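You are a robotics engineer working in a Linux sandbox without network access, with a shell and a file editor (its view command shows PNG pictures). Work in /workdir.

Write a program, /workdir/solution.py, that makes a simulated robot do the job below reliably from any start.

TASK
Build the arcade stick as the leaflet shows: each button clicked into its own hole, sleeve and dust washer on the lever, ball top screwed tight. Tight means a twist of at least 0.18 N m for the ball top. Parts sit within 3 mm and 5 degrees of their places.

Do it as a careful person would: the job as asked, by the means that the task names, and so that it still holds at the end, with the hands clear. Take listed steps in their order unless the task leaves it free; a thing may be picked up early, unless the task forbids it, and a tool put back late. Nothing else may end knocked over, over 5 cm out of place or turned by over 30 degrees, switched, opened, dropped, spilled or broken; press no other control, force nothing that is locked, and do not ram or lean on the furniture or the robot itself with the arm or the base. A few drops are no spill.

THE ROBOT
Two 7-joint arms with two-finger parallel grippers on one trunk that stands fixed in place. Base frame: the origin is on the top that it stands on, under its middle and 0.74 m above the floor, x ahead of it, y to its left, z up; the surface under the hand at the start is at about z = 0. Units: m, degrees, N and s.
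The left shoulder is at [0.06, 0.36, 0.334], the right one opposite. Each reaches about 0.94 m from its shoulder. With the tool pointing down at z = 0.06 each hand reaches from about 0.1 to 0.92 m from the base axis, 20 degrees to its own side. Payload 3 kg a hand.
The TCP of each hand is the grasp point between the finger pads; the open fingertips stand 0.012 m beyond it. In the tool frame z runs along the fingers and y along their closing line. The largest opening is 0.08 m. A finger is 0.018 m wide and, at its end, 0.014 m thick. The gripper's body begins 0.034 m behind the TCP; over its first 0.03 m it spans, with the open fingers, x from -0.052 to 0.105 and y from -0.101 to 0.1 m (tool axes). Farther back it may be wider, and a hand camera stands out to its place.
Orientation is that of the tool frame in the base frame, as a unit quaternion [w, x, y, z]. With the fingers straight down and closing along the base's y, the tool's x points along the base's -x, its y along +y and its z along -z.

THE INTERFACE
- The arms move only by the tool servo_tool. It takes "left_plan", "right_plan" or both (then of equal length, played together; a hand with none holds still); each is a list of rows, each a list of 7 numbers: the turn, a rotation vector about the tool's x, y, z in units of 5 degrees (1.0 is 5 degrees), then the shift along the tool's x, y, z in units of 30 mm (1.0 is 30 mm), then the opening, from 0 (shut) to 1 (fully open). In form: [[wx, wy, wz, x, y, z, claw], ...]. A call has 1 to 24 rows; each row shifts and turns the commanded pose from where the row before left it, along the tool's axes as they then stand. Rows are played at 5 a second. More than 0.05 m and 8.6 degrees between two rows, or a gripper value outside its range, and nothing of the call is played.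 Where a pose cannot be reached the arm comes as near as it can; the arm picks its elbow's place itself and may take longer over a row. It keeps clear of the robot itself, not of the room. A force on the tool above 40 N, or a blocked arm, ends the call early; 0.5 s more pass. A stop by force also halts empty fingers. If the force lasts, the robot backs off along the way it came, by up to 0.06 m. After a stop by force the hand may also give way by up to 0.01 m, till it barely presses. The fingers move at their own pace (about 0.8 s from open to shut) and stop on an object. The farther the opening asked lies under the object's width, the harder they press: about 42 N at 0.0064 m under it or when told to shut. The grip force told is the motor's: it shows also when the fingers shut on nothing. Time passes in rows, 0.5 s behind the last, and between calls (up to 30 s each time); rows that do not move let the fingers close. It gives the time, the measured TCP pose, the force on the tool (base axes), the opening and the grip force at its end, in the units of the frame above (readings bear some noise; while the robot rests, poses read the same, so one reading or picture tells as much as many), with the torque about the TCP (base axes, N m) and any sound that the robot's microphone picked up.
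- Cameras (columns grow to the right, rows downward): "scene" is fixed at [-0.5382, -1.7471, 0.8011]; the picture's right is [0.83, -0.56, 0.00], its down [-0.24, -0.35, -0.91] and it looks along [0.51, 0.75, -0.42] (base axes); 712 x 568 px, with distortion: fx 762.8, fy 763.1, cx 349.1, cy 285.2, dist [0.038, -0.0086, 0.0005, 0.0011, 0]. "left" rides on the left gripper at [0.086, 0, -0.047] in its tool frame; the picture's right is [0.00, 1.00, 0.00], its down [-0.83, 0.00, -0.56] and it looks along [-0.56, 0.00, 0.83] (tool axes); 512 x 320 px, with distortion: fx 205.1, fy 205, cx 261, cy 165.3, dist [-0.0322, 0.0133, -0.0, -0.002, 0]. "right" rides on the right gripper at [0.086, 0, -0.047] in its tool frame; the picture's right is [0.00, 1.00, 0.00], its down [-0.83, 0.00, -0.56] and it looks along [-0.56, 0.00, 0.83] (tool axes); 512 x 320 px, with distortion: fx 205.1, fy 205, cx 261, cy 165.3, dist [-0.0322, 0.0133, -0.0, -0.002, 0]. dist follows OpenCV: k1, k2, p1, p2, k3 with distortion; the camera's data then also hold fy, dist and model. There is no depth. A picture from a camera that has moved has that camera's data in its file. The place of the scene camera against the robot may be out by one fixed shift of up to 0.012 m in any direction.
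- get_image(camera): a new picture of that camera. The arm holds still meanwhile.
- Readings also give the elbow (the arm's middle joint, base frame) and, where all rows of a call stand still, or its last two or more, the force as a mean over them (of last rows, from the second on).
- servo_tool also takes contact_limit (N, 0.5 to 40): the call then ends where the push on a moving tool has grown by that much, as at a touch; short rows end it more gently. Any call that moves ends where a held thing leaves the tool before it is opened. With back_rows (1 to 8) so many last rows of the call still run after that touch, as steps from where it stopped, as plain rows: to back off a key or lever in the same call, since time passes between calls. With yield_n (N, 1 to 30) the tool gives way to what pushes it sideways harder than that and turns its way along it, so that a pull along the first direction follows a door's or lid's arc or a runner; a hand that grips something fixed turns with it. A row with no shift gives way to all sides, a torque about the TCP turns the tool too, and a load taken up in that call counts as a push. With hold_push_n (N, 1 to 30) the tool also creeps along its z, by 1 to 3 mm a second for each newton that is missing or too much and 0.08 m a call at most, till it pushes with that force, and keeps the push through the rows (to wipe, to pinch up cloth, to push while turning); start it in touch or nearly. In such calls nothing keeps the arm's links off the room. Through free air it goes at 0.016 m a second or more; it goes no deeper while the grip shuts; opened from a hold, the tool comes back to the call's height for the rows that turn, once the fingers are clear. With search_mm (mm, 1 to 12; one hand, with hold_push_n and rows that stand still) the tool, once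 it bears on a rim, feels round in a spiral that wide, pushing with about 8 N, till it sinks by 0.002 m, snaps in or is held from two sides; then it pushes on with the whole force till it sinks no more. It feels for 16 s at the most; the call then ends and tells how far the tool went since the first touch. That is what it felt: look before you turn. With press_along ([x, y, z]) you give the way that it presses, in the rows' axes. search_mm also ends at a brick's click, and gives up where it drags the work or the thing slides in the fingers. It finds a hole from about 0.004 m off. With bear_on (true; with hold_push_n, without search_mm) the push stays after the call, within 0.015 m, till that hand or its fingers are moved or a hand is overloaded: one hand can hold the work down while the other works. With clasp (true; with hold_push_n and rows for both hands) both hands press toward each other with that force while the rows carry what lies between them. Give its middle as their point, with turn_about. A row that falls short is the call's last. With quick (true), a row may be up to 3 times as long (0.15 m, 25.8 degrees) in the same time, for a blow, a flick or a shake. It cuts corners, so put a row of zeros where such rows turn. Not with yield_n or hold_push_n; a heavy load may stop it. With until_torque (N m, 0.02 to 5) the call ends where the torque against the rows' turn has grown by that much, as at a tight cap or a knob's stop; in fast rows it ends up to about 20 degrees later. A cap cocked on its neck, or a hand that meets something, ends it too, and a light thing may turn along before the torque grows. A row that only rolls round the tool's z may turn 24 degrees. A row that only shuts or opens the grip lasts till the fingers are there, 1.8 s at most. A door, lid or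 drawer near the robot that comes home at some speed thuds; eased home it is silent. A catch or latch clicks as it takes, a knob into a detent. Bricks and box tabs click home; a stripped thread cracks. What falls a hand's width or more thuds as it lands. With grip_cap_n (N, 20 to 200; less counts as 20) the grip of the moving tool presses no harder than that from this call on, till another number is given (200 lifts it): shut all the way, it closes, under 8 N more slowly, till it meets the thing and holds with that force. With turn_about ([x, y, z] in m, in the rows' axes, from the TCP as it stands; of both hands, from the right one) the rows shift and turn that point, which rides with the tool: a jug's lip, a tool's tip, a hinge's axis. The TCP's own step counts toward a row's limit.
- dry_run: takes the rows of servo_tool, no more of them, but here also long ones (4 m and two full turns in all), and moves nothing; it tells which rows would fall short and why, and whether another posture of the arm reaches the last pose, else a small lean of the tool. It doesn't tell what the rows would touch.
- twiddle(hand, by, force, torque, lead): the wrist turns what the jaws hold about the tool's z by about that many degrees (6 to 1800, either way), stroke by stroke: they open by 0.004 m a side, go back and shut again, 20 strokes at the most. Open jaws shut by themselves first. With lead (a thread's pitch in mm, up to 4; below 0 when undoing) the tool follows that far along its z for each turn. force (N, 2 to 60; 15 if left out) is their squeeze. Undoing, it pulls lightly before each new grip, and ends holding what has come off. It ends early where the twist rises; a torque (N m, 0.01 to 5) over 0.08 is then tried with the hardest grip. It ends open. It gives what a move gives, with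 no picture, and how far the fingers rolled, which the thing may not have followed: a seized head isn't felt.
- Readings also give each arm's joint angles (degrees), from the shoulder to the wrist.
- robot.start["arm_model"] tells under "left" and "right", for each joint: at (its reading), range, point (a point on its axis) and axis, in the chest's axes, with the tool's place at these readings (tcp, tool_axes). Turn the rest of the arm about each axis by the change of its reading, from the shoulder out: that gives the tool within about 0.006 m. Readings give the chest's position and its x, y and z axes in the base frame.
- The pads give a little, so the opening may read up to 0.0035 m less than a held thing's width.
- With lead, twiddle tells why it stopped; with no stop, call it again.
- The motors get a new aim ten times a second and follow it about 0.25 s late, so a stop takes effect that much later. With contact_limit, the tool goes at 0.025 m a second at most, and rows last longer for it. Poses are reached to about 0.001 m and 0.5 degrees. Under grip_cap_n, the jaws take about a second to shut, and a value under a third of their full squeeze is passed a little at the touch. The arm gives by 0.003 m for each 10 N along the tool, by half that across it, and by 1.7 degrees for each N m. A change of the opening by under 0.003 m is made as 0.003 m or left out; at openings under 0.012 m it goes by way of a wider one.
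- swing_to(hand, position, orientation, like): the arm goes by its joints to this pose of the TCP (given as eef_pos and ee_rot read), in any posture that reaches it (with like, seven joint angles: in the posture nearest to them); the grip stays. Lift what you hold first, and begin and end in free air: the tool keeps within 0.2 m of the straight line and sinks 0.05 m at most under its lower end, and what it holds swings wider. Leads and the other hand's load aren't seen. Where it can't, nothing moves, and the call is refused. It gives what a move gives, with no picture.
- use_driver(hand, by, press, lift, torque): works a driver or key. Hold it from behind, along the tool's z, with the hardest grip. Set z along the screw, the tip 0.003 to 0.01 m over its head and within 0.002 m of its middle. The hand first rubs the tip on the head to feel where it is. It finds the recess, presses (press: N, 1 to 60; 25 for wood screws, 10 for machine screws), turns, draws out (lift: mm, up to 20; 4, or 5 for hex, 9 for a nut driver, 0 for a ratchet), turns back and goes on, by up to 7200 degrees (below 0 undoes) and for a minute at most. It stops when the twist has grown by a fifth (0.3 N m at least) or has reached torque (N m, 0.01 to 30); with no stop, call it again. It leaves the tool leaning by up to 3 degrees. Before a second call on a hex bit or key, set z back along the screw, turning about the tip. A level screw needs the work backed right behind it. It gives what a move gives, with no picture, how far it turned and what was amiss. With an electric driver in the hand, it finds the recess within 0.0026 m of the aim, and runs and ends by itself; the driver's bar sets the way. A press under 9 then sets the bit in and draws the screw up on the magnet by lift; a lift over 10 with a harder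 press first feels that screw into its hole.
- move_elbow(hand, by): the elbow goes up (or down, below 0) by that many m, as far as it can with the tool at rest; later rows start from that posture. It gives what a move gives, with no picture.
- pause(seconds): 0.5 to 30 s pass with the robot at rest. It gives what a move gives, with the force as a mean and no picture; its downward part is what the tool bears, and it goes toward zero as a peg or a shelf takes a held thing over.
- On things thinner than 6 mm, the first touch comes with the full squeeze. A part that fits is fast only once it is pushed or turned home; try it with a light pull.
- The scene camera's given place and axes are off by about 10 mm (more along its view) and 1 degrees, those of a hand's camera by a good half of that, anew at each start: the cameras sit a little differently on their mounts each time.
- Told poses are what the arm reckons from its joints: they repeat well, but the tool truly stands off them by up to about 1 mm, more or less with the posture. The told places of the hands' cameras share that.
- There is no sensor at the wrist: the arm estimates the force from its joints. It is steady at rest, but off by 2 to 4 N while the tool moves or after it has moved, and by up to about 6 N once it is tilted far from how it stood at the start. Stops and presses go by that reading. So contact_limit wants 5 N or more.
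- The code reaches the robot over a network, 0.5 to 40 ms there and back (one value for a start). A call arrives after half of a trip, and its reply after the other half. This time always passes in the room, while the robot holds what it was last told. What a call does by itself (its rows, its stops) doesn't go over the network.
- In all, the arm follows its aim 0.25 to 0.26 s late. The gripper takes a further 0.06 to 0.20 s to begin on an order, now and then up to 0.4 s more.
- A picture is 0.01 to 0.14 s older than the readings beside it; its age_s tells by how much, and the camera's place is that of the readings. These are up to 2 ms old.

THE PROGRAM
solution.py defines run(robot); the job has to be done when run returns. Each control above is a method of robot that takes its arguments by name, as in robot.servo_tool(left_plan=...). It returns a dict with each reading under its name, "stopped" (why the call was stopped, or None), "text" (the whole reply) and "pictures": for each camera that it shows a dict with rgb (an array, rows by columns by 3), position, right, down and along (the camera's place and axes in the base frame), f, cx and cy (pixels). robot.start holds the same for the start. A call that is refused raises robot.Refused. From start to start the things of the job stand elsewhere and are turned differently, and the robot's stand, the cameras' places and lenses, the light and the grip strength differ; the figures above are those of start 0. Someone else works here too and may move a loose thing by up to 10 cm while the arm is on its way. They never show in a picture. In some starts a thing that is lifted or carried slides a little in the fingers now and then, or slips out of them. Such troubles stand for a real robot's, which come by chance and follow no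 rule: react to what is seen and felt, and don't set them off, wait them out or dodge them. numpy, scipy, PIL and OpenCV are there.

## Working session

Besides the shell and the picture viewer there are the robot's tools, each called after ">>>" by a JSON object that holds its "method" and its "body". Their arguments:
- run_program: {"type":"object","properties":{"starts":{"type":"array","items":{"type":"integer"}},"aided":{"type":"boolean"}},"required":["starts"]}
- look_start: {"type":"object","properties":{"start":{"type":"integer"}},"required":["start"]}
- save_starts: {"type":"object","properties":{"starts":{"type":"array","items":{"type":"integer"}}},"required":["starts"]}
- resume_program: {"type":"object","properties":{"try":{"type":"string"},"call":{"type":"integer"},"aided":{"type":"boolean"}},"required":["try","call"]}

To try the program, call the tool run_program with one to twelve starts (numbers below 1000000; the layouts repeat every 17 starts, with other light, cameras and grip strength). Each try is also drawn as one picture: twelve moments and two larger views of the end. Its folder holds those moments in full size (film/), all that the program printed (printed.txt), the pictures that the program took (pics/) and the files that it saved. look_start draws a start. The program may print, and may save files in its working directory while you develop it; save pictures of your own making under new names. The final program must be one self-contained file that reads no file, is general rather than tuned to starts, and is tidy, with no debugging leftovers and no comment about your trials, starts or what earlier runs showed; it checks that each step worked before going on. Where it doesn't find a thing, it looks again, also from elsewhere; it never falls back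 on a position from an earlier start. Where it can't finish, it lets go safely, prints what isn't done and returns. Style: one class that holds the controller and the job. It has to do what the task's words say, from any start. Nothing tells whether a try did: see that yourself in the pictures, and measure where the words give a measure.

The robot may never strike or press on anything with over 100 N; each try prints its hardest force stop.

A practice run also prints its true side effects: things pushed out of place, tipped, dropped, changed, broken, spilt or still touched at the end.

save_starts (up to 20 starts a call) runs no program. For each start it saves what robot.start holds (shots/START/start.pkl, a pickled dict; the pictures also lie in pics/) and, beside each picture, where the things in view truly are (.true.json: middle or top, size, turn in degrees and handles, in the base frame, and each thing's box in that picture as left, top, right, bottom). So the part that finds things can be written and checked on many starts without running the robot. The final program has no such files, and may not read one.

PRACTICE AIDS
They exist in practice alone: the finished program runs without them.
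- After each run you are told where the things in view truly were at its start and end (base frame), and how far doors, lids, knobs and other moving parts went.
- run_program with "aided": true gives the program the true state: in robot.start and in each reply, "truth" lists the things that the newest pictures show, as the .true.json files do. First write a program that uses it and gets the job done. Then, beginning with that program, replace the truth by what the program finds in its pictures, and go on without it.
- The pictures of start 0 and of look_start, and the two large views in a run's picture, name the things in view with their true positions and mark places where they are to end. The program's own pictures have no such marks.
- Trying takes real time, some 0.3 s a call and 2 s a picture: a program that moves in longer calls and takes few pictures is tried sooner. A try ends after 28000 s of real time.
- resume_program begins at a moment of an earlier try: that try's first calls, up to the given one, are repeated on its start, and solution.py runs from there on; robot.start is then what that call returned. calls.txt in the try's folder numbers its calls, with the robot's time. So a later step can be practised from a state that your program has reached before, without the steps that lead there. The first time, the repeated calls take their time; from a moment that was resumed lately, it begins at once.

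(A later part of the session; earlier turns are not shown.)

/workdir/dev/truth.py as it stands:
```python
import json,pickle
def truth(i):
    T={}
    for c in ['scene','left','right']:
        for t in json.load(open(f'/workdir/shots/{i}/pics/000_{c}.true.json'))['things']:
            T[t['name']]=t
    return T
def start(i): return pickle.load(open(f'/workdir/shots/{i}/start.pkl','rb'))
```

```bash
cd /workdir && ls && ls dev src runs
```

```text
dev
pics
runs
shots
solution.py
src
start0
view
dev:
ba0.py
base.py
cal2.pkl
cam.py
e1.py
e2.py
e3.py
e4.py
kin.py
mont.py
prof.py
reach.py
rid.py
show.py
sph.py
truth.py

runs:
002_start15
004_start2
005_start2
006_start2
007_start2
008_start2

src:
0_head.py
1_util.py
2_arm.py
```

```bash
cd /workdir && cat src/0_head.py src/1_util.py src/2_arm.py dev/reach.py
```

```text
"""Builds the arcade stick: six buttons, then sleeve, dust washer and ball top.

Lengths are in m and angles in degrees. A pose is a 4 x 4 matrix in the base frame; the z axis
of a part's pose is its axis of symmetry and points to the end that is up in the finished stick.
"""
from itertools import product
from types import SimpleNamespace

import cv2
import numpy as np
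from scipy.optimize import least_squares
from scipy.spatial.transform import Rotation

HANDS = ("left", "right")
OTHER = {"left": "right", "right": "left"}
UP = np.array([0.0, 0.0, 1.0])

# The arm: (a, d, cos alpha, sin alpha) of each link, and how readings become joint angles.
LINKS = ((0, 0, 1, 0), (0, 0, 0, -1), (0, 0.316, 0, 1), (0.0825, 0, 0, 1),
         (-0.0825, 0.384, 0, -1), (0, 0, 0, 1), (0.088, 0, 0, 1))
WRIST_TO_TCP = 0.207
JOINT_SIGN = {"left": np.array([-1, 1, -1, -1, -1, -1, -1]),
              "right": np.array([1, 1, 1, -1, 1, -1, 1])}
JOINT_ZERO = np.array([0, 0, 0, 0, 0, 180, 180])
SEEDS = np.array([[0, 10, 0, 125, 0, 45, 0], [25, 15, -15, 165, 135, 5, 0],
                  [-25, 15, 15, 165, -135, 5, 0], [-70, -30, 70, 165, 60, 40, 0],
                  [70, -30, -70, 165, -60, 40, 0]], float)
PARKED = np.array([-35, -25, 0, 125, 0, 80, -35], float)
OPENING = 0.08
LENS = np.array([0.086, 0.0, -0.047])
LENS_TILT = 34.2

# Balls that cover the robot: (link, x, y, z, radius), or (x, y, z, radius) in the tool frame.
ARM_BALLS = np.array([
    (0, 0, 0, -.11, .058), (0, 0, 0, -.17, .058), (0, 0, -.03, 0, .058), (0, 0, -.075, 0, .058),
    (0, 0, -.035, -.06, .055), (1, 0, 0, .03, .058), (1, 0, 0, .075, .058),
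    (1, 0, -.06, .035, .055), (1, 0, -.12, 0, .058), (1, 0, -.17, 0, .058),
    (2, 0, 0, -.1, .06), (2, .01, .01, -.06, .055), (2, .045, .03, -.03, .055),
    (2, .08, .06, 0, .055), (2, .08, .02, 0, .055), (3, 0, 0, .02, .055), (3, 0, 0, .06, .055),
    (3, -.04, .03, .03, .055), (3, -.08, .095, 0, .06), (3, -.08, .06, 0, .055),
    (4, 0, 0, -.22, .06), (4, 0, .04, -.17, .05), (4, 0, .075, -.13, .035),
    (4, 0, .085, -.09, .035), (4, 0, .09, -.05, .035), (4, 0, .04, 0, .052),
    (4, 0, .08, 0, .052), (5, 0, 0, 0, .052), (5, .044, 0, 0, .05), (5, .088, -.01, 0, .05),
    (5, .088, .035, 0, .052), (6, 0, 0, .07, .048)])
COLUMN, FOREARM = slice(0, 10), slice(23, None)
HAND_BALLS = np.array(
    [(x, y, -.045, .011) for x in (-.011, .011) for y in np.linspace(-.094, .094, 16)]
    + [(0, y, -.078, .029) for y in np.linspace(-.078, .078, 7)]
    + [(0, y, -.125, .034) for y in (-.07, -.035, .035, .07)]
    + [(-.042, y, z, .014) for y in (-.009, .009) for z in (-.056, -.075)]
    + [(.094, 0, -.064, .026), (.06, 0, -.083, .012)])
FINGER_BALLS = np.array(
    [(x, y, .0075, .005) for x in (-.0045, .0045) for y in (.0045, .0115)]
    + [(0, .008, -.002, .01), (0, .015, -.016, .011), (0, .017, -.028, .012)])

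# An obstacle is an upright prism: x, y, turn, half depth, half width, corner radius, height,
# and the lean of its front face. These are the arms' feet and the mast between them.
STAND = [row for y in (-0.36, 0.36) for row in (
    (0.06, y, 0, 0, 0, 0.073, 0.06, 0), (0.06, y, 0, 0, 0, 0.062, 0.14, 0),
    (-0.005, y, 0, 0.06, 0.05, 0.03, 0.115, 0), (-0.005, y, 0, 0.07, 0.075, 0.02, 0.016, 0))
] + [(-0.03, 0, 0, 0, 0, 0.056, 0.09, 0), (-0.05, 0, 0, 0.085, 0.025, 0.012, 0.118, 0),
     (-0.2, 0, 180, 0.2, 0, 0.028, 1.3, 12)]
FARTHEST = 0.72

# The case, in its own frame.
PANEL = 0.0524
LEVER = (-0.078, 0.008)
LEVER_TOP = 0.088
HOLES = {"pink": (0.093, 0.031), "teal": (0.052, 0.034), "yellow": (0.012, 0.020),
         "blue": (0.087, -0.011), "orange": (0.046, -0.008), "white": (0.006, -0.022)}
RINGS = np.array([(*LEVER, 0.0297)] + [(*hole, 0.0181) for hole in HOLES.values()])


def pose(place=(0, 0, 0), yaw=0.0, pitch=0.0, roll=0.0):
    matrix = np.eye(4)
    matrix[:3, :3] = Rotation.from_euler("ZYX", (yaw, pitch, roll), degrees=True).as_matrix()
    matrix[:3, 3] = place
    return matrix


def hand_pose(place, yaw=0.0, tilt=0.0):
    """The tool pointing down; a positive tilt raises the camera's side."""
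    return pose(place, yaw, 180 + tilt)


def shifted(matrix, by):
    moved = np.array(matrix)
    moved[..., :3, 3] += by
    return moved


def carry(matrix, points):
    return np.asarray(points) @ np.swapaxes(matrix[..., :3, :3], -1, -2) + (
        matrix[:3, 3] if matrix.ndim == 2 else matrix[..., None, :3, 3])


def length(vectors):
    return np.linalg.norm(vectors, axis=-1)


def unit(vectors):
    return vectors / np.maximum(length(vectors), 1e-12)[..., None]


def circle(count):
    angles = np.linspace(0, 2 * np.pi, count, endpoint=False)
    return np.stack([np.cos(angles), np.sin(angles), 0 * angles], -1)


def lattice(xs, ys, z):
    x, y = np.meshgrid(xs, ys, indexing="ij")
    return np.stack([x, y, np.full_like(x, z)], -1)


def blur(image, sigma):
    return cv2.GaussianBlur(np.asarray(image, np.float32), (0, 0), sigma)


def sample(image, pixels):
    pixels = np.clip(pixels, -9999, 9999).astype(np.float32)
    return cv2.remap(image, pixels, None, cv2.INTER_LINEAR, borderMode=cv2.BORDER_REPLICATE)


def prism_distance(points, prisms):
    """The distance of each point from each prism, below 0 inside."""
    x, y, turn, depth, width, radius, height, lean = np.asarray(prisms, np.float32).T
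    points = np.asarray(points, np.float32)
    dx, dy, z = points[..., 0, None] - x, points[..., 1, None] - y, points[..., 2, None]
    cos, sin = np.cos(np.radians(turn)), np.sin(np.radians(turn))
    ahead = dx * cos + dy * sin
    a, b = np.abs(ahead) - depth, np.abs(dy * cos - dx * sin) - width
    side = np.where((a > 0) & (b > 0), np.sqrt(a * a + b * b), np.maximum(a, b)) - radius
    over = z - height
    body = np.where((side > 0) & (over > 0), np.sqrt(side * side + over * over),
                    np.maximum(side, over))
    face = z * np.sin(np.radians(lean)) - (ahead + depth + radius) * np.cos(np.radians(lean))
    return np.maximum(body, face)


class ArcadeStickBuilder:
    """The controller and the job."""

    def __init__(self, robot):
        self.robot = robot
        self.readings = dict(robot.start)
        model = robot.start["arm_model"]
        self.limits = {hand: np.array(model[hand]["range"]).T for hand in HANDS}
        self.shoulder = {hand: np.add(model[hand]["point"][0], robot.start["chest position"])
                         for hand in HANDS}
        self.opening = {hand: OPENING for hand in HANDS}
        self.load = {hand: np.zeros((0, 4)) for hand in HANDS}
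        self.mount = {hand: np.zeros(6) for hand in HANDS}
        self.calibrated = set()
        self.random = np.random.default_rng(0)
        self.sounds = []
        self.case = None
        self.parts = {}
        self.done = []
        self.scenery = [(0.6, 0, 0, 0.25, 2, 0, 0.28, 30), (0.6, 0, 0, 0.45, 2, 0, 0.1, 0)]

    # Kinematics and clearance

    def tool(self, hand):
        matrix = pose(self.readings[f"{hand}_eef_pos"])
        turn = Rotation.from_quat(self.readings[f"{hand}_ee_rot"], scalar_first=True)
        matrix[:3, :3] = turn.as_matrix()
        return matrix

    def joints(self, hand):
        return np.array(self.readings[f"{hand}_joint angles"])

    def width(self, hand):
        return self.readings[f"{hand}_gripper_width"]

    def force(self, hand):
        return np.array(self.readings[f"{hand}_ft_force"])

    def frames(self, hand, joints):
        """The poses of the seven links and of the tool, for any array of postures."""
        angles = np.radians(joints * JOINT_SIGN[hand] + JOINT_ZERO)
        cos, sin, one = np.cos(angles), np.sin(angles), np.ones_like(angles)
        a, d, ca, sa = np.array(LINKS).T
        steps = np.stack([cos, -sin, 0 * one, a * one,
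                          sin * ca, cos * ca, -sa * one, -d * sa * one,
                          sin * sa, cos * sa, ca * one, d * ca * one,
                          0 * one, 0 * one, 0 * one, one], -1).reshape(*angles.shape, 4, 4)
        chain = [shifted(steps[..., 0, :, :], self.shoulder[hand])]
        for link in range(1, 7):
            chain.append(chain[-1] @ steps[..., link, :, :])
        chain.append(shifted(chain[-1], WRIST_TO_TCP * chain[-1][..., :3, 2]))
        return np.stack(chain, -3)

    def strain(self, hand, joints):
        """Each joint's place in its range, from -1 to 1."""
        low, high = self.limits[hand]
        return (2 * joints - low - high) / (high - low)

    def solve(self, hand, goals, joints, rounds=8):
        """Leads each posture to its goal; returns the postures and which of them got there."""
        low, high = self.limits[hand] + [[3, 3, 3, 32, 3, 3, 4], [-3, -3, -3, -1.5, -3, -3, -4]]
        for left in range(rounds, -1, -1):
            frames = self.frames(hand, joints)
            tool, axes = frames[:, 7], frames[:, :7, :3, 2]
            turn = np.cross(tool[:, :3, :3], goals[:, :3, :3], axis=1).sum(2) / 2
            error = np.concatenate([goals[:, :3, 3] - tool[:, :3, 3], 0.25 * turn], 1)
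            if not left:
                facing = (tool[:, :3, :3] * goals[:, :3, :3]).sum((1, 2)) > 2
                return joints, (length(error) < 4e-4) & facing
            error *= 0.12 / np.maximum(length(error), 0.12)[:, None]
            levers = tool[:, None, :3, 3] - frames[:, :7, :3, 3]
            rates = np.concatenate([np.cross(axes, levers), 0.25 * axes], 2)
            freedom = np.clip(np.minimum(joints - low, high - joints) / 6, 0.02, 1)
            strain = self.strain(hand, joints)
            ease = -(left > 7) * (0.12 * strain * [0.3, 0.3, 1, 0, 1, 0, 0.3] + 0.2 * strain ** 9)
            spread = rates * freedom[..., None]
            gram = np.swapaxes(rates, 1, 2) @ spread + 2e-5 * np.eye(6)
            rest = error - np.einsum("nj,njk->nk", ease, rates)
            step = ease + (spread @ np.linalg.solve(gram, rest[..., None]))[..., 0]
            step *= 0.5 / np.maximum(np.abs(step).max(1), 0.5)[:, None]
            joints = np.clip(joints + np.degrees(step), low, high)

    def postures(self, hand, goals):
        """Postures of several kinds that reach the goals, and the index of the goal of each."""
        index = np.repeat(np.arange(len(goals)), len(SEEDS))
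        goals, joints = goals[index], np.tile(SEEDS, (len(goals), 1))
        wrist = goals[:, :3, 3] - WRIST_TO_TCP * goals[:, :3, 2] - self.shoulder[hand]
        sign, (low, high) = JOINT_SIGN[hand][0], self.limits[hand]
        joints[:, 0] += sign * np.degrees(np.arctan2(wrist[:, 1], wrist[:, 0]))
        rest = np.swapaxes(self.frames(hand, joints)[:, 7, :3, :3], 1, 2) @ goals[:, :3, :3]
        roll = np.degrees(np.arctan2(rest[:, 1, 0] - rest[:, 0, 1], rest[:, 0, 0] + rest[:, 1, 1]))
        middle = (low[6] + high[6]) / 2
        joints[:, 6] = (sign * roll - middle + 180) % 360 - 180 + middle
        useful = (length(wrist) < 0.36) | ((joints[:, 4] == 0) & (length(wrist) < 0.81))
        joints, reached = self.solve(hand, goals[useful], joints[useful], rounds=28)
        return joints[reached], index[useful][reached]

    def balls(self, hand, joints, width, load):
        frames = self.frames(hand, joints)
        finger = FINGER_BALLS + [0, width / 2, 0, 0]
        on_tool = np.concatenate([HAND_BALLS, finger, finger * [1, -1, 1, 1], load])
        links = frames[:, ARM_BALLS[:, 0].astype(int)]
        arm = np.einsum("nbij,bj->nbi", links[..., :3, :3], ARM_BALLS[:, 1:4]) + links[..., :3, 3]
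        centres = np.concatenate([arm, carry(frames[:, 7], on_tool[:, :3])], 1)
        return centres, np.concatenate([ARM_BALLS[:, 4], on_tool[:, 3]])

    def clearance(self, hand, joints, obstacles, width=None, load=None):
        """For each posture, the least gap between this arm and anything else or itself."""
        def between(a, radii_a, b, radii_b):
            squares = ((a * a).sum(2)[..., None] + (b * b).sum(2)[:, None]
                       - 2 * a @ np.swapaxes(b, 1, 2))
            return (np.sqrt(np.abs(squares)) - radii_a[:, None] - radii_b).min((1, 2))

        other = OTHER[hand]
        centres, radii = self.balls(hand, joints, self.width(hand) if width is None else width,
                                    self.load[hand] if load is None else load)
        far = self.balls(other, self.joints(other)[None], self.width(other), self.load[other])
        moving, sizes = centres[:, COLUMN.stop:], radii[COLUMN.stop:]
        room = np.minimum(prism_distance(moving, STAND + obstacles).min(2), moving[..., 2])
        room = np.minimum(room, FARTHEST - moving[..., 0]) - sizes
        first_finger = len(ARM_BALLS) - COLUMN.stop + len(HAND_BALLS)
        room[:, first_finger:] *= 1 if width is None else 4
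        return np.minimum.reduce([
            room.min(1), between(centres, radii, *far) - 0.01,
            between(centres[:, FOREARM], radii[FOREARM], centres[:, COLUMN], radii[COLUMN]) - 0.005])

    def rate(self, hand, ways, obstacles, width, load=None):
        """Rates ways, each a few poses in a row, by clearance and ease.

        Returns each way's cost (infinite where it can't be gone) and the posture at its first pose.
        """
        ways = np.asarray(ways)
        load = np.zeros((0, 4)) if load is None else load
        costs, starts = np.full(len(ways), np.inf), np.zeros((len(ways), 7))
        joints, index = self.postures(hand, ways[:, 0])
        first, gap, strain = joints, np.full(len(index), np.inf), np.zeros(len(index))
        for step in range(ways.shape[1]):
            if not len(index):
                return costs, starts
            before = joints
            joints, good = self.solve(hand, ways[index, step], joints, rounds=6 if step else 0)
            gap = np.minimum(gap, self.clearance(hand, joints, obstacles, width, load))
            stretch = np.clip((60 - joints[:, 3]) / 20, 0, None)
            jump = np.abs(joints - before).max(1)
            strain = np.maximum(strain, (self.strain(hand, joints) ** 8).sum(1) + stretch
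                                + (joints[:, 4] / 130) ** 2 + (jump / 30) ** 2)
            good &= (gap > 0.002) & (jump < 45)
            joints, index, first, gap, strain = (
                values[good] for values in (joints, index, first, gap, strain))
        cost = strain + 6 * np.clip(1 - gap / 0.025, 0, 1) ** 2
        for k in np.argsort(-cost):
            costs[index[k]], starts[index[k]] = cost[k], first[k]
        return costs, starts

    def route(self, hand, goal):
        """Postures that lead to the goal by free, nearly straight swings, or None."""
        start, obstacles = self.joints(hand), self.obstacles()
        ends = np.array([start, goal])
        end_gaps = self.clearance(hand, ends, obstacles) - 0.003

        def free(a, b):
            share = np.linspace(0, 1, int(length(b - a) / 4) + 3)[:, None]
            path = a + share * (b - a)
            tips = self.frames(hand, path)[:, 7, :3, 3]
            if (length(tips - tips[0] - share * (tips[-1] - tips[0])).max() > 0.16
                    or tips[:, 2].min() < tips[[0, -1], 2].min() - 0.03):
                return False
            need = np.minimum((end_gaps + 4e-4 * length(path[:, None] - ends)).min(1), 0.03)
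            return all((self.clearance(hand, path[k::4], obstacles) > need[k::4]).all()
                       for k in (2, 0, 1, 3) if k < len(path))

        if free(start, goal):
            return [goal]
        low, high = self.limits[hand]
        trees = [[[start]], [[goal]]]
        for attempt in range(1200):
            side = attempt % 2
            branch = trees[side][self.random.integers(len(trees[side]))]
            if attempt % 4 < 2:
                rise = self.random.normal([0, 0, 0.08], [0.06, 0.06, 0.05])
                raised = shifted(self.frames(hand, branch[-1][None])[:, 7], rise)
                via = self.solve(hand, raised, branch[-1][None], rounds=6)[0][0]
            else:
                via = branch[-1] + self.random.normal(0, 25, 7) * self.random.random()
            via = via + (ends[1 - side] - via) * self.random.random(7) * self.random.random() * 0.6
            via = np.clip(via, low + 4, high - 4)
            if not free(branch[-1], via):
                continue
            trees[side].append(branch + [via])
            facing = min(trees[1 - side], key=lambda nodes: length(nodes[-1] - via))
            if free(via, facing[-1]):
                nodes = (branch + [via] + facing[::-1])[::1 - 2 * side]
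                kept = [0]
                while kept[-1] < len(nodes) - 1:
                    kept.append(next(k for k in range(len(nodes) - 1, kept[-1], -1)
                                     if k == kept[-1] + 1 or free(nodes[kept[-1]], nodes[k])))
                return [nodes[k] for k in kept[1:]]
        return None

import sys,time; sys.path.insert(0,'/workdir/dev')
from truth import *
exec(''.join(open(f'/workdir/src/{n}.py').read() for n in('0_head','1_util','2_arm')))
np.set_printoptions(suppress=True,precision=0,linewidth=200)
DY={0:-.3,1:-.1,3:-.3,10:-.3,11:-.3,13:-.3,16:-.2}
def world(i):
    T=truth(i); dy=DY.get(i,0); c=T['arcade stick case']; C=pose([*c['centre'][:2],0],c['yaw'])
    L=T.get('arcade stick leaflet',{'centre':[.59,c['centre'][1]],'yaw':-90})
    O={'case':(*c['centre'][:2],c['yaw'],.127,.072,.014,.054,0),'lever':(*carry(C,[*LEVER,0])[:2],0,0,0,.008,.089,0),
       'l':(*L['centre'][:2],L['yaw']+90,.0965,.21,.005,.27,30),'g':(.469,-.66+dy,0,.0965,.21,.005,.27,30),'s':(.51,.46+dy,0,.04,.28,.005,.07,0),'c':(.639,.46+dy,0,.075,.21,.005,.285,20)}
    P={n.split()[0]:t['centre'] for n,t in T.items() if any(k in n for k in('button','ball','washer','sleeve'))}
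    for n,p in P.items(): O[n]=(*p[:2],0,0,0,.008 if n=='shaft' else .019,p[2]+(.004 if n=='dust' else .017),0)
    return C,O,P
if __name__=='__main__':
  for i in range(17):
    b=ArcadeStickBuilder(SimpleNamespace(start=start(i)))
    for h in HANDS: b.readings[h+'_joint angles']=PARKED
    C,O,P=world(i); out=[]; t0=time.time()
    for n,p in P.items():
        z={'shaft':p[2]+.013,'dust':.027,'ball':p[2]+.004}.get(n,.031); cand=list(product(range(-180,180,15),(0,-12,12,-24,24,36,48)))
        ways=[]
        for yaw,t in cand:
            g=hand_pose([*p[:2],z],yaw,t); u=shifted(g,.015*UP); ways.append([shifted(u,-.035*g[:3,2]),u,g])
        best=[]
        for h in HANDS:
            c,q=b.rate(h,ways,[o for k,o in O.items() if k!=n],.03 if n=='shaft' else .05); c=c+np.array([abs(t)/24+.5*(t!=0) for y,t in cand]); k=c.argmin(); best.append((c[k],h,cand[k],q[k],np.isfinite(c).sum()))
        m=min(best,key=lambda x:x[0])
        if m[0]>1.5:
            b.obstacles=lambda:list(O.values()); t1=time.time(); r=b.route(m[1],m[3]) if np.isfinite(m[0]) else None
            print(i,n,p[:2],*[f'{h[0]} {c:.1f} {cd} n{k}' for c,h,cd,q,k in best],m[3],'route',r and len(r),round(time.time()-t1,1))
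  print(time.time()-t0)
```

```bash
cd /workdir && cat dev/kin.py dev/cam.py dev/base.py dev/truth.py dev/rid.py dev/show.py dev/mont.py
```

```text
import numpy as np
DH=[(0,0.334,0),(0,0,-90),(0,0.316,90),(0.0825,0,90),(-0.0825,0.384,-90),(0,0,90),(0.088,0,90)]
SIGN={'right':np.array([1,1,1,-1,1,-1,1.]),'left':np.array([-1,1,-1,-1,-1,-1,-1.])}
OFF=np.array([0,0,0,0,0,180,180.])
BASE={'right':np.array([0.06,-0.36,0]),'left':np.array([0.06,0.36,0])}
RANGE=np.array([[-164.0, 164.0], [-99.0, 99.0], [-164.0, 164.0], [6.0, 174.0], [-164.0, 164.0], [-33.0, 179.0], [-209.0, 119.0]])
REACH=0.207
def dh(i,t):
    a,d,al=DH[i]; ca,sa=round(np.cos(np.radians(al))),round(np.sin(np.radians(al))); c,s=np.cos(t),np.sin(t)
    T=np.zeros(np.shape(t)+(4,4))
    T[...,0,0]=c;T[...,0,1]=-s;T[...,0,3]=a
    T[...,1,0]=s*ca;T[...,1,1]=c*ca;T[...,1,2]=-sa;T[...,1,3]=-d*sa
    T[...,2,0]=s*sa;T[...,2,1]=c*sa;T[...,2,2]=ca;T[...,2,3]=d*ca;T[...,3,3]=1
    return T
def fk(h,q):
    t=np.radians(np.asarray(q,float)*SIGN[h]+OFF); T=np.eye(4); T[:3,3]=BASE[h]; out=[]
    for i in range(7):
        T=T@dh(i,t[...,i]); out.append(T)
    E=np.eye(4);E[2,3]=REACH; out.append(T@E)
    return np.stack(out,-3)
def ik(h,p,R,step=4):
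    """all postures for one pose"""
    t7=np.radians(np.arange(RANGE[6,0],RANGE[6,1],step)*SIGN[h][6]+OFF[6])
    T=np.eye(4);T[:3,:3]=R;T[:3,3]=p-R[:,2]*REACH
    T6=T@np.linalg.inv(dh(6,t7))
    v=BASE[h]+[0,0,DH[0][1]]-T6[:,:3,3]
    d=np.linalg.norm(v,axis=1); L1=np.hypot(.316,.0825);L2=np.hypot(.384,.0825)
    with np.errstate(invalid='ignore'):
        t4=np.arccos((L1*L1+L2*L2-d*d)/(2*L1*L2))-np.pi-np.arctan(.0825/.316)-np.arctan(.0825/.384)
        s=np.einsum('nji,nj->ni',T6[:,:3,:3],v)
        # shoulder in frame 4, from the wrist
        sx=-.0825*np.cos(t4)-.316*np.sin(t4)+.0825; sy=.0825*np.sin(t4)-.316*np.cos(t4)-.384
        out=[]
        a5=np.arcsin(s[:,2]/sx)
        for t5 in (a5,np.pi-a5):
            t6=np.arctan2(sy,sx*np.cos(t5))-np.arctan2(s[:,1],s[:,0])
            R3=T6[:,:3,:3]@np.swapaxes((dh(3,t4)@dh(4,t5)@dh(5,t6))[:,:3,:3],1,2)
            for k in (1,-1):
                t2=k*np.arccos(np.clip(R3[:,2,2],-1,1)); t1=np.arctan2(k*R3[:,1,2],k*R3[:,0,2]); t3=np.arctan2(k*R3[:,2,1],-k*R3[:,2,0])
                out.append(np.stack([t1,t2,t3,t4,t5,t6,t7],1))
        q=(np.degrees(np.concatenate(out))-OFF)*SIGN[h]
        q=(q-RANGE[:,0])%360+RANGE[:,0]
        return q[(q<=RANGE[:,1]).all(1)]
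import numpy as np, cv2
from scipy.spatial.transform import Rotation as Rot
class View:
    def __init__(s,d,x=None):
        s.d=d; s.rgb=d['rgb']; s.K=np.array([[d['f'],0,d['cx']],[0,d['fy'],d['cy']],[0,0,1]]); s.D=np.array(d['dist'],float)
        s.R0=np.array([d['right'],d['down'],d['along']]).T; s.p0=np.array(d['position']); s.set(np.zeros(6) if x is None else x)
    def set(s,x):
        s.R=s.R0@Rot.from_rotvec(x[3:6]).as_matrix(); s.p=s.p0+s.R0@x[:3]; return s
    def proj(s,P):
        c=(np.asarray(P)-s.p)@s.R; x=c[...,0]/c[...,2]; y=c[...,1]/c[...,2]; r=x*x+y*y; k1,k2,p1,p2,k3=s.D
        g=1+r*(k1+r*(k2+r*k3))
        return np.stack([s.K[0,0]*(x*g+2*p1*x*y+p2*(r+2*x*x))+s.K[0,2],s.K[1,1]*(y*g+p1*(r+2*y*y)+2*p2*x*y)+s.K[1,2]],-1)
    def ray(s,uv):
        n=cv2.undistortPoints(np.array(uv,float).reshape(-1,1,2),s.K,s.D)[:,0]; v=np.c_[n,np.ones(len(n))]@s.R.T
        return v/np.linalg.norm(v,axis=1)[:,None]
    def plane(s,uv,z):
        v=s.ray(uv); return s.p+v*((z-s.p[2])/v[:,2])[:,None]
    def samp(s,uv,img=None):
        uv=np.asarray(uv,np.float32); return cv2.remap(s.rgb if img is None else img,uv[...,0],uv[...,1],cv2.INTER_CUBIC)
def tri(obs):
    A=np.zeros((3,3));b=np.zeros(3)
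    for v,uv in obs:
        d=v.ray(uv)[0];M=np.eye(3)-np.outer(d,d);A+=M;b+=M@v.p
    return np.linalg.solve(A,b)
def rz(a): return Rot.from_euler('z',a,degrees=True).as_matrix()
import numpy as np, pickle, time
from scipy.spatial.transform import Rotation as Rot
_log=open('log.txt','w')
import builtins
def print(*a): builtins.print(*a,file=_log,flush=True)
R0=np.diag([-1.,1,-1])
def rz(a): return Rot.from_euler('z',a,degrees=True).as_matrix()
def ry(a): return Rot.from_euler('y',a,degrees=True).as_matrix()
def rx(a): return Rot.from_euler('x',a,degrees=True).as_matrix()
def down(yaw=0,pitch=0,roll=0): return rz(yaw)@R0@ry(pitch)@rx(roll)
def quat(R):
    q=Rot.from_matrix(R).as_quat(); return [float(q[3]),float(q[0]),float(q[1]),float(q[2])]
class B:
    def __init__(s,robot):
        s.r=robot; s.st=dict(robot.start); s.claw={h:min(1,s.st[h+'_gripper_width']/0.08) if s.st[h+'_grip_force']<5 else 0 for h in('left','right')}; s.shots=[]
    def upd(s,o):
        s.st.update(o); return o
    def pose(s,h):
        w,x,y,z=s.st[h+'_ee_rot']; return np.array(s.st[h+'_eef_pos']),Rot.from_quat([x,y,z,w]).as_matrix()
    def rows(s,p0,Ra,p1,Rb,claw,step=0.045,turn=8):
        w=Rot.from_matrix(Ra.T@Rb).as_rotvec(degrees=True)
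        n=int(max(1,np.ceil(np.linalg.norm(p1-p0)/step),np.ceil(np.linalg.norm(w)/turn)))
        out=[];R=Ra
        for k in range(n):
            out.append([*map(float,w/n/5),*map(float,R.T@(p1-p0)/n/0.03),float(claw)]); R=R@Rot.from_rotvec(w/n,degrees=True).as_matrix()
        return out
    def move(s,h,p,R=None,claw=None,step=0.045,show=True,**kw):
        if claw is not None: s.claw[h]=claw
        p0,Ra=s.pose(h); p=np.array(p,float); R=Ra if R is None else R
        rows=s.rows(p0,Ra,p,R,s.claw[h],step)
        for k in range(0,len(rows),24):
            o=s.upd(s.r.servo_tool(**{h+'_plan':rows[k:k+24]},**kw))
            if o['stopped']: break
        p1,R1=s.pose(h)
        if show: print(f"t={o['time']:.1f} {h} ->",p.round(4),'err mm',((p1-p)*1e3).round(1),'deg',Rot.from_matrix(R1@R.T).as_rotvec(degrees=True).round(2),'F',o[h+'_ft_force'],'w',o[h+'_gripper_width'],o['stopped'] or '',s.extra(o))
        return o
    def extra(s,o):
        return {k:v for k,v in o.items() if not k.startswith(('left_','right_','chest','left joints','right joints','stop')) and k not in('time','text','pictures','stopped','truth')} or ''
    def grip(s,h,claw,n=1,**kw):
        s.claw[h]=claw
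        o=s.upd(s.r.servo_tool(**{h+'_plan':[[0,0,0,0,0,0,claw]]*n},**kw))
        print(f"t={o['time']:.1f} grip",h,claw,'w',o[h+'_gripper_width'],'f',o[h+'_grip_force'],'pos',o[h+'_eef_pos'],'F',o[h+'_ft_force'],o['stopped'] or '',s.extra(o)); return o
    def swing(s,h,p,R,**kw):
        try:
            o=s.upd(s.r.swing_to(hand=h,position=list(map(float,p)),orientation=quat(R),**kw))
            print(f"t={o['time']:.1f} swing",h,o[h+'_eef_pos'],o[h+'_joint angles'],o['stopped'] or '',s.extra(o)); return o
        except s.r.Refused as e: print('refused',e)
    def shot(s,c,tag=''):
        o=s.upd(s.r.get_image(camera=c)); d=dict(o['pictures'][c]); d['tag']=tag; d['cam']=c; d['truth']=o.get('truth')
        if c!='scene': d['p'],d['R']=s.pose(c); d['w']=s.st[c+'_gripper_width']; d['q']=s.st[c+'_joint angles']
        s.shots.append(d); pickle.dump(s.shots,open('shots.pkl','wb')); return o
    def look(s,h,target,dist,R,tag='',v=0):
        cam=np.array([0.086,0,-0.047]); al=np.array([-0.562,0,0.827]); dn=np.array([-0.827,0,-0.562])
        p=np.array(target)-R@(cam+(al+v*dn)*dist)
        s.move(h,p,R); return s.shot(h,tag)
import json,pickle
def truth(i):
    T={}
    for c in ['scene','left','right']:
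        for t in json.load(open(f'/workdir/shots/{i}/pics/000_{c}.true.json'))['things']:
            T[t['name']]=t
    return T
def start(i): return pickle.load(open(f'/workdir/shots/{i}/start.pkl','rb'))
import sys; sys.path.insert(0,'dev')
from cam import *; from mont import *; import pickle
from scipy.optimize import least_squares
np.set_printoptions(suppress=True,precision=2,linewidth=200)
G0=np.array([[-75,8,30.5],[18,21,18.5],[59,36,18.5],[101,34,18.5],[12,-22,18.5],[53,-7,18.5],[95,-9,18.5]])/1e3
A=np.linspace(0,2*np.pi,48,endpoint=False); U=np.c_[np.cos(A),np.sin(A)]
def world(c,q): return np.concatenate([q,0*q[...,:1]],-1)@rz(c[3]).T+c[:3]
def ridge(v,c,G,w):
    q=(G[:,None,:2]+G[:,None,2:]*U).reshape(-1,2); t=np.tile(U@[[0,1],[-1,0]],(7,1))
    a=v.proj(world(c,q)); b=v.proj(world(c,q+t*1e-4))-a; n=b@[[0,-1],[1,0]]; n/=np.linalg.norm(n,axis=1)[:,None]
    g=v.rgb.astype(np.float32).mean(2); g=cv2.GaussianBlur(g,(0,0),0.6)-cv2.GaussianBlur(g,(0,0),1.2)
    s=np.arange(-w,w+.01,.1); pr=v.samp(a[:,None]+n[:,None]*s[:,None],g); k=pr.argmax(1)
    ok=(k>0)&(k<len(s)-1)&(pr.max(1)>4)&(a>4).all(1)&(a<[508,316]).all(1)
    return np.repeat(range(7),48)[ok],(a+n*s[k][:,None])[ok]
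def res(v,c,G,i,uv):
    P=v.plane(uv,c[2]); q=((P-c[:3])@rz(c[3]))[:,:2]-G[i,:2]; r=np.linalg.norm(q,axis=1); u=q/r[:,None]
    a=v.proj(world(c,G[i,:2]+u*G[i,2:])); b=v.proj(world(c,G[i,:2]+u*G[i,2:]+1e-4*u@[[0,1],[-1,0]]))-a; n=b@[[0,-1],[1,0]]; n/=np.linalg.norm(n,axis=1)[:,None]
    return ((uv-a)*n).sum(1)
import sys,pickle; sys.path.insert(0,'/workdir/dev')
from mont import *
S=pickle.load(open(sys.argv[1]+'/shots.pkl','rb'))
idx=eval(sys.argv[2]) if len(sys.argv)>2 and sys.argv[2]!='-' else range(len(S))
cols=int(sys.argv[3]) if len(sys.argv)>3 else 3; sc=float(sys.argv[4]) if len(sys.argv)>4 else 1
idx=[i for i in idx if S[i]['cam']!='scene']
cv2.imwrite('/workdir/view/a.png',mont([S[i]['rgb'][:,:,::-1] for i in idx],cols,sc,[f"{i} {S[i]['cam'][0]} {S[i]['tag']}" for i in idx]))
import cv2, numpy as np, sys
def mont(ims, cols, scale=1.0, labels=None):
    ims=[cv2.resize(i,None,fx=scale,fy=scale,interpolation=cv2.INTER_CUBIC if scale>1 else cv2.INTER_AREA) if scale!=1 else i.copy() for i in ims]
    h=max(i.shape[0] for i in ims); w=max(i.shape[1] for i in ims)
    rows=(len(ims)+cols-1)//cols
    M=np.zeros((rows*h,cols*w,3),np.uint8)
    for k,i in enumerate(ims):
        if i.ndim==2: i=cv2.cvtColor(i,cv2.COLOR_GRAY2BGR)
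        i=np.ascontiguousarray(i)
        if labels: cv2.putText(i,str(labels[k]),(4,16),cv2.FONT_HERSHEY_SIMPLEX,0.55,(0,0,255),2)
        r,c=divmod(k,cols); M[r*h:r*h+i.shape[0],c*w:c*w+i.shape[1]]=i
    return M
```

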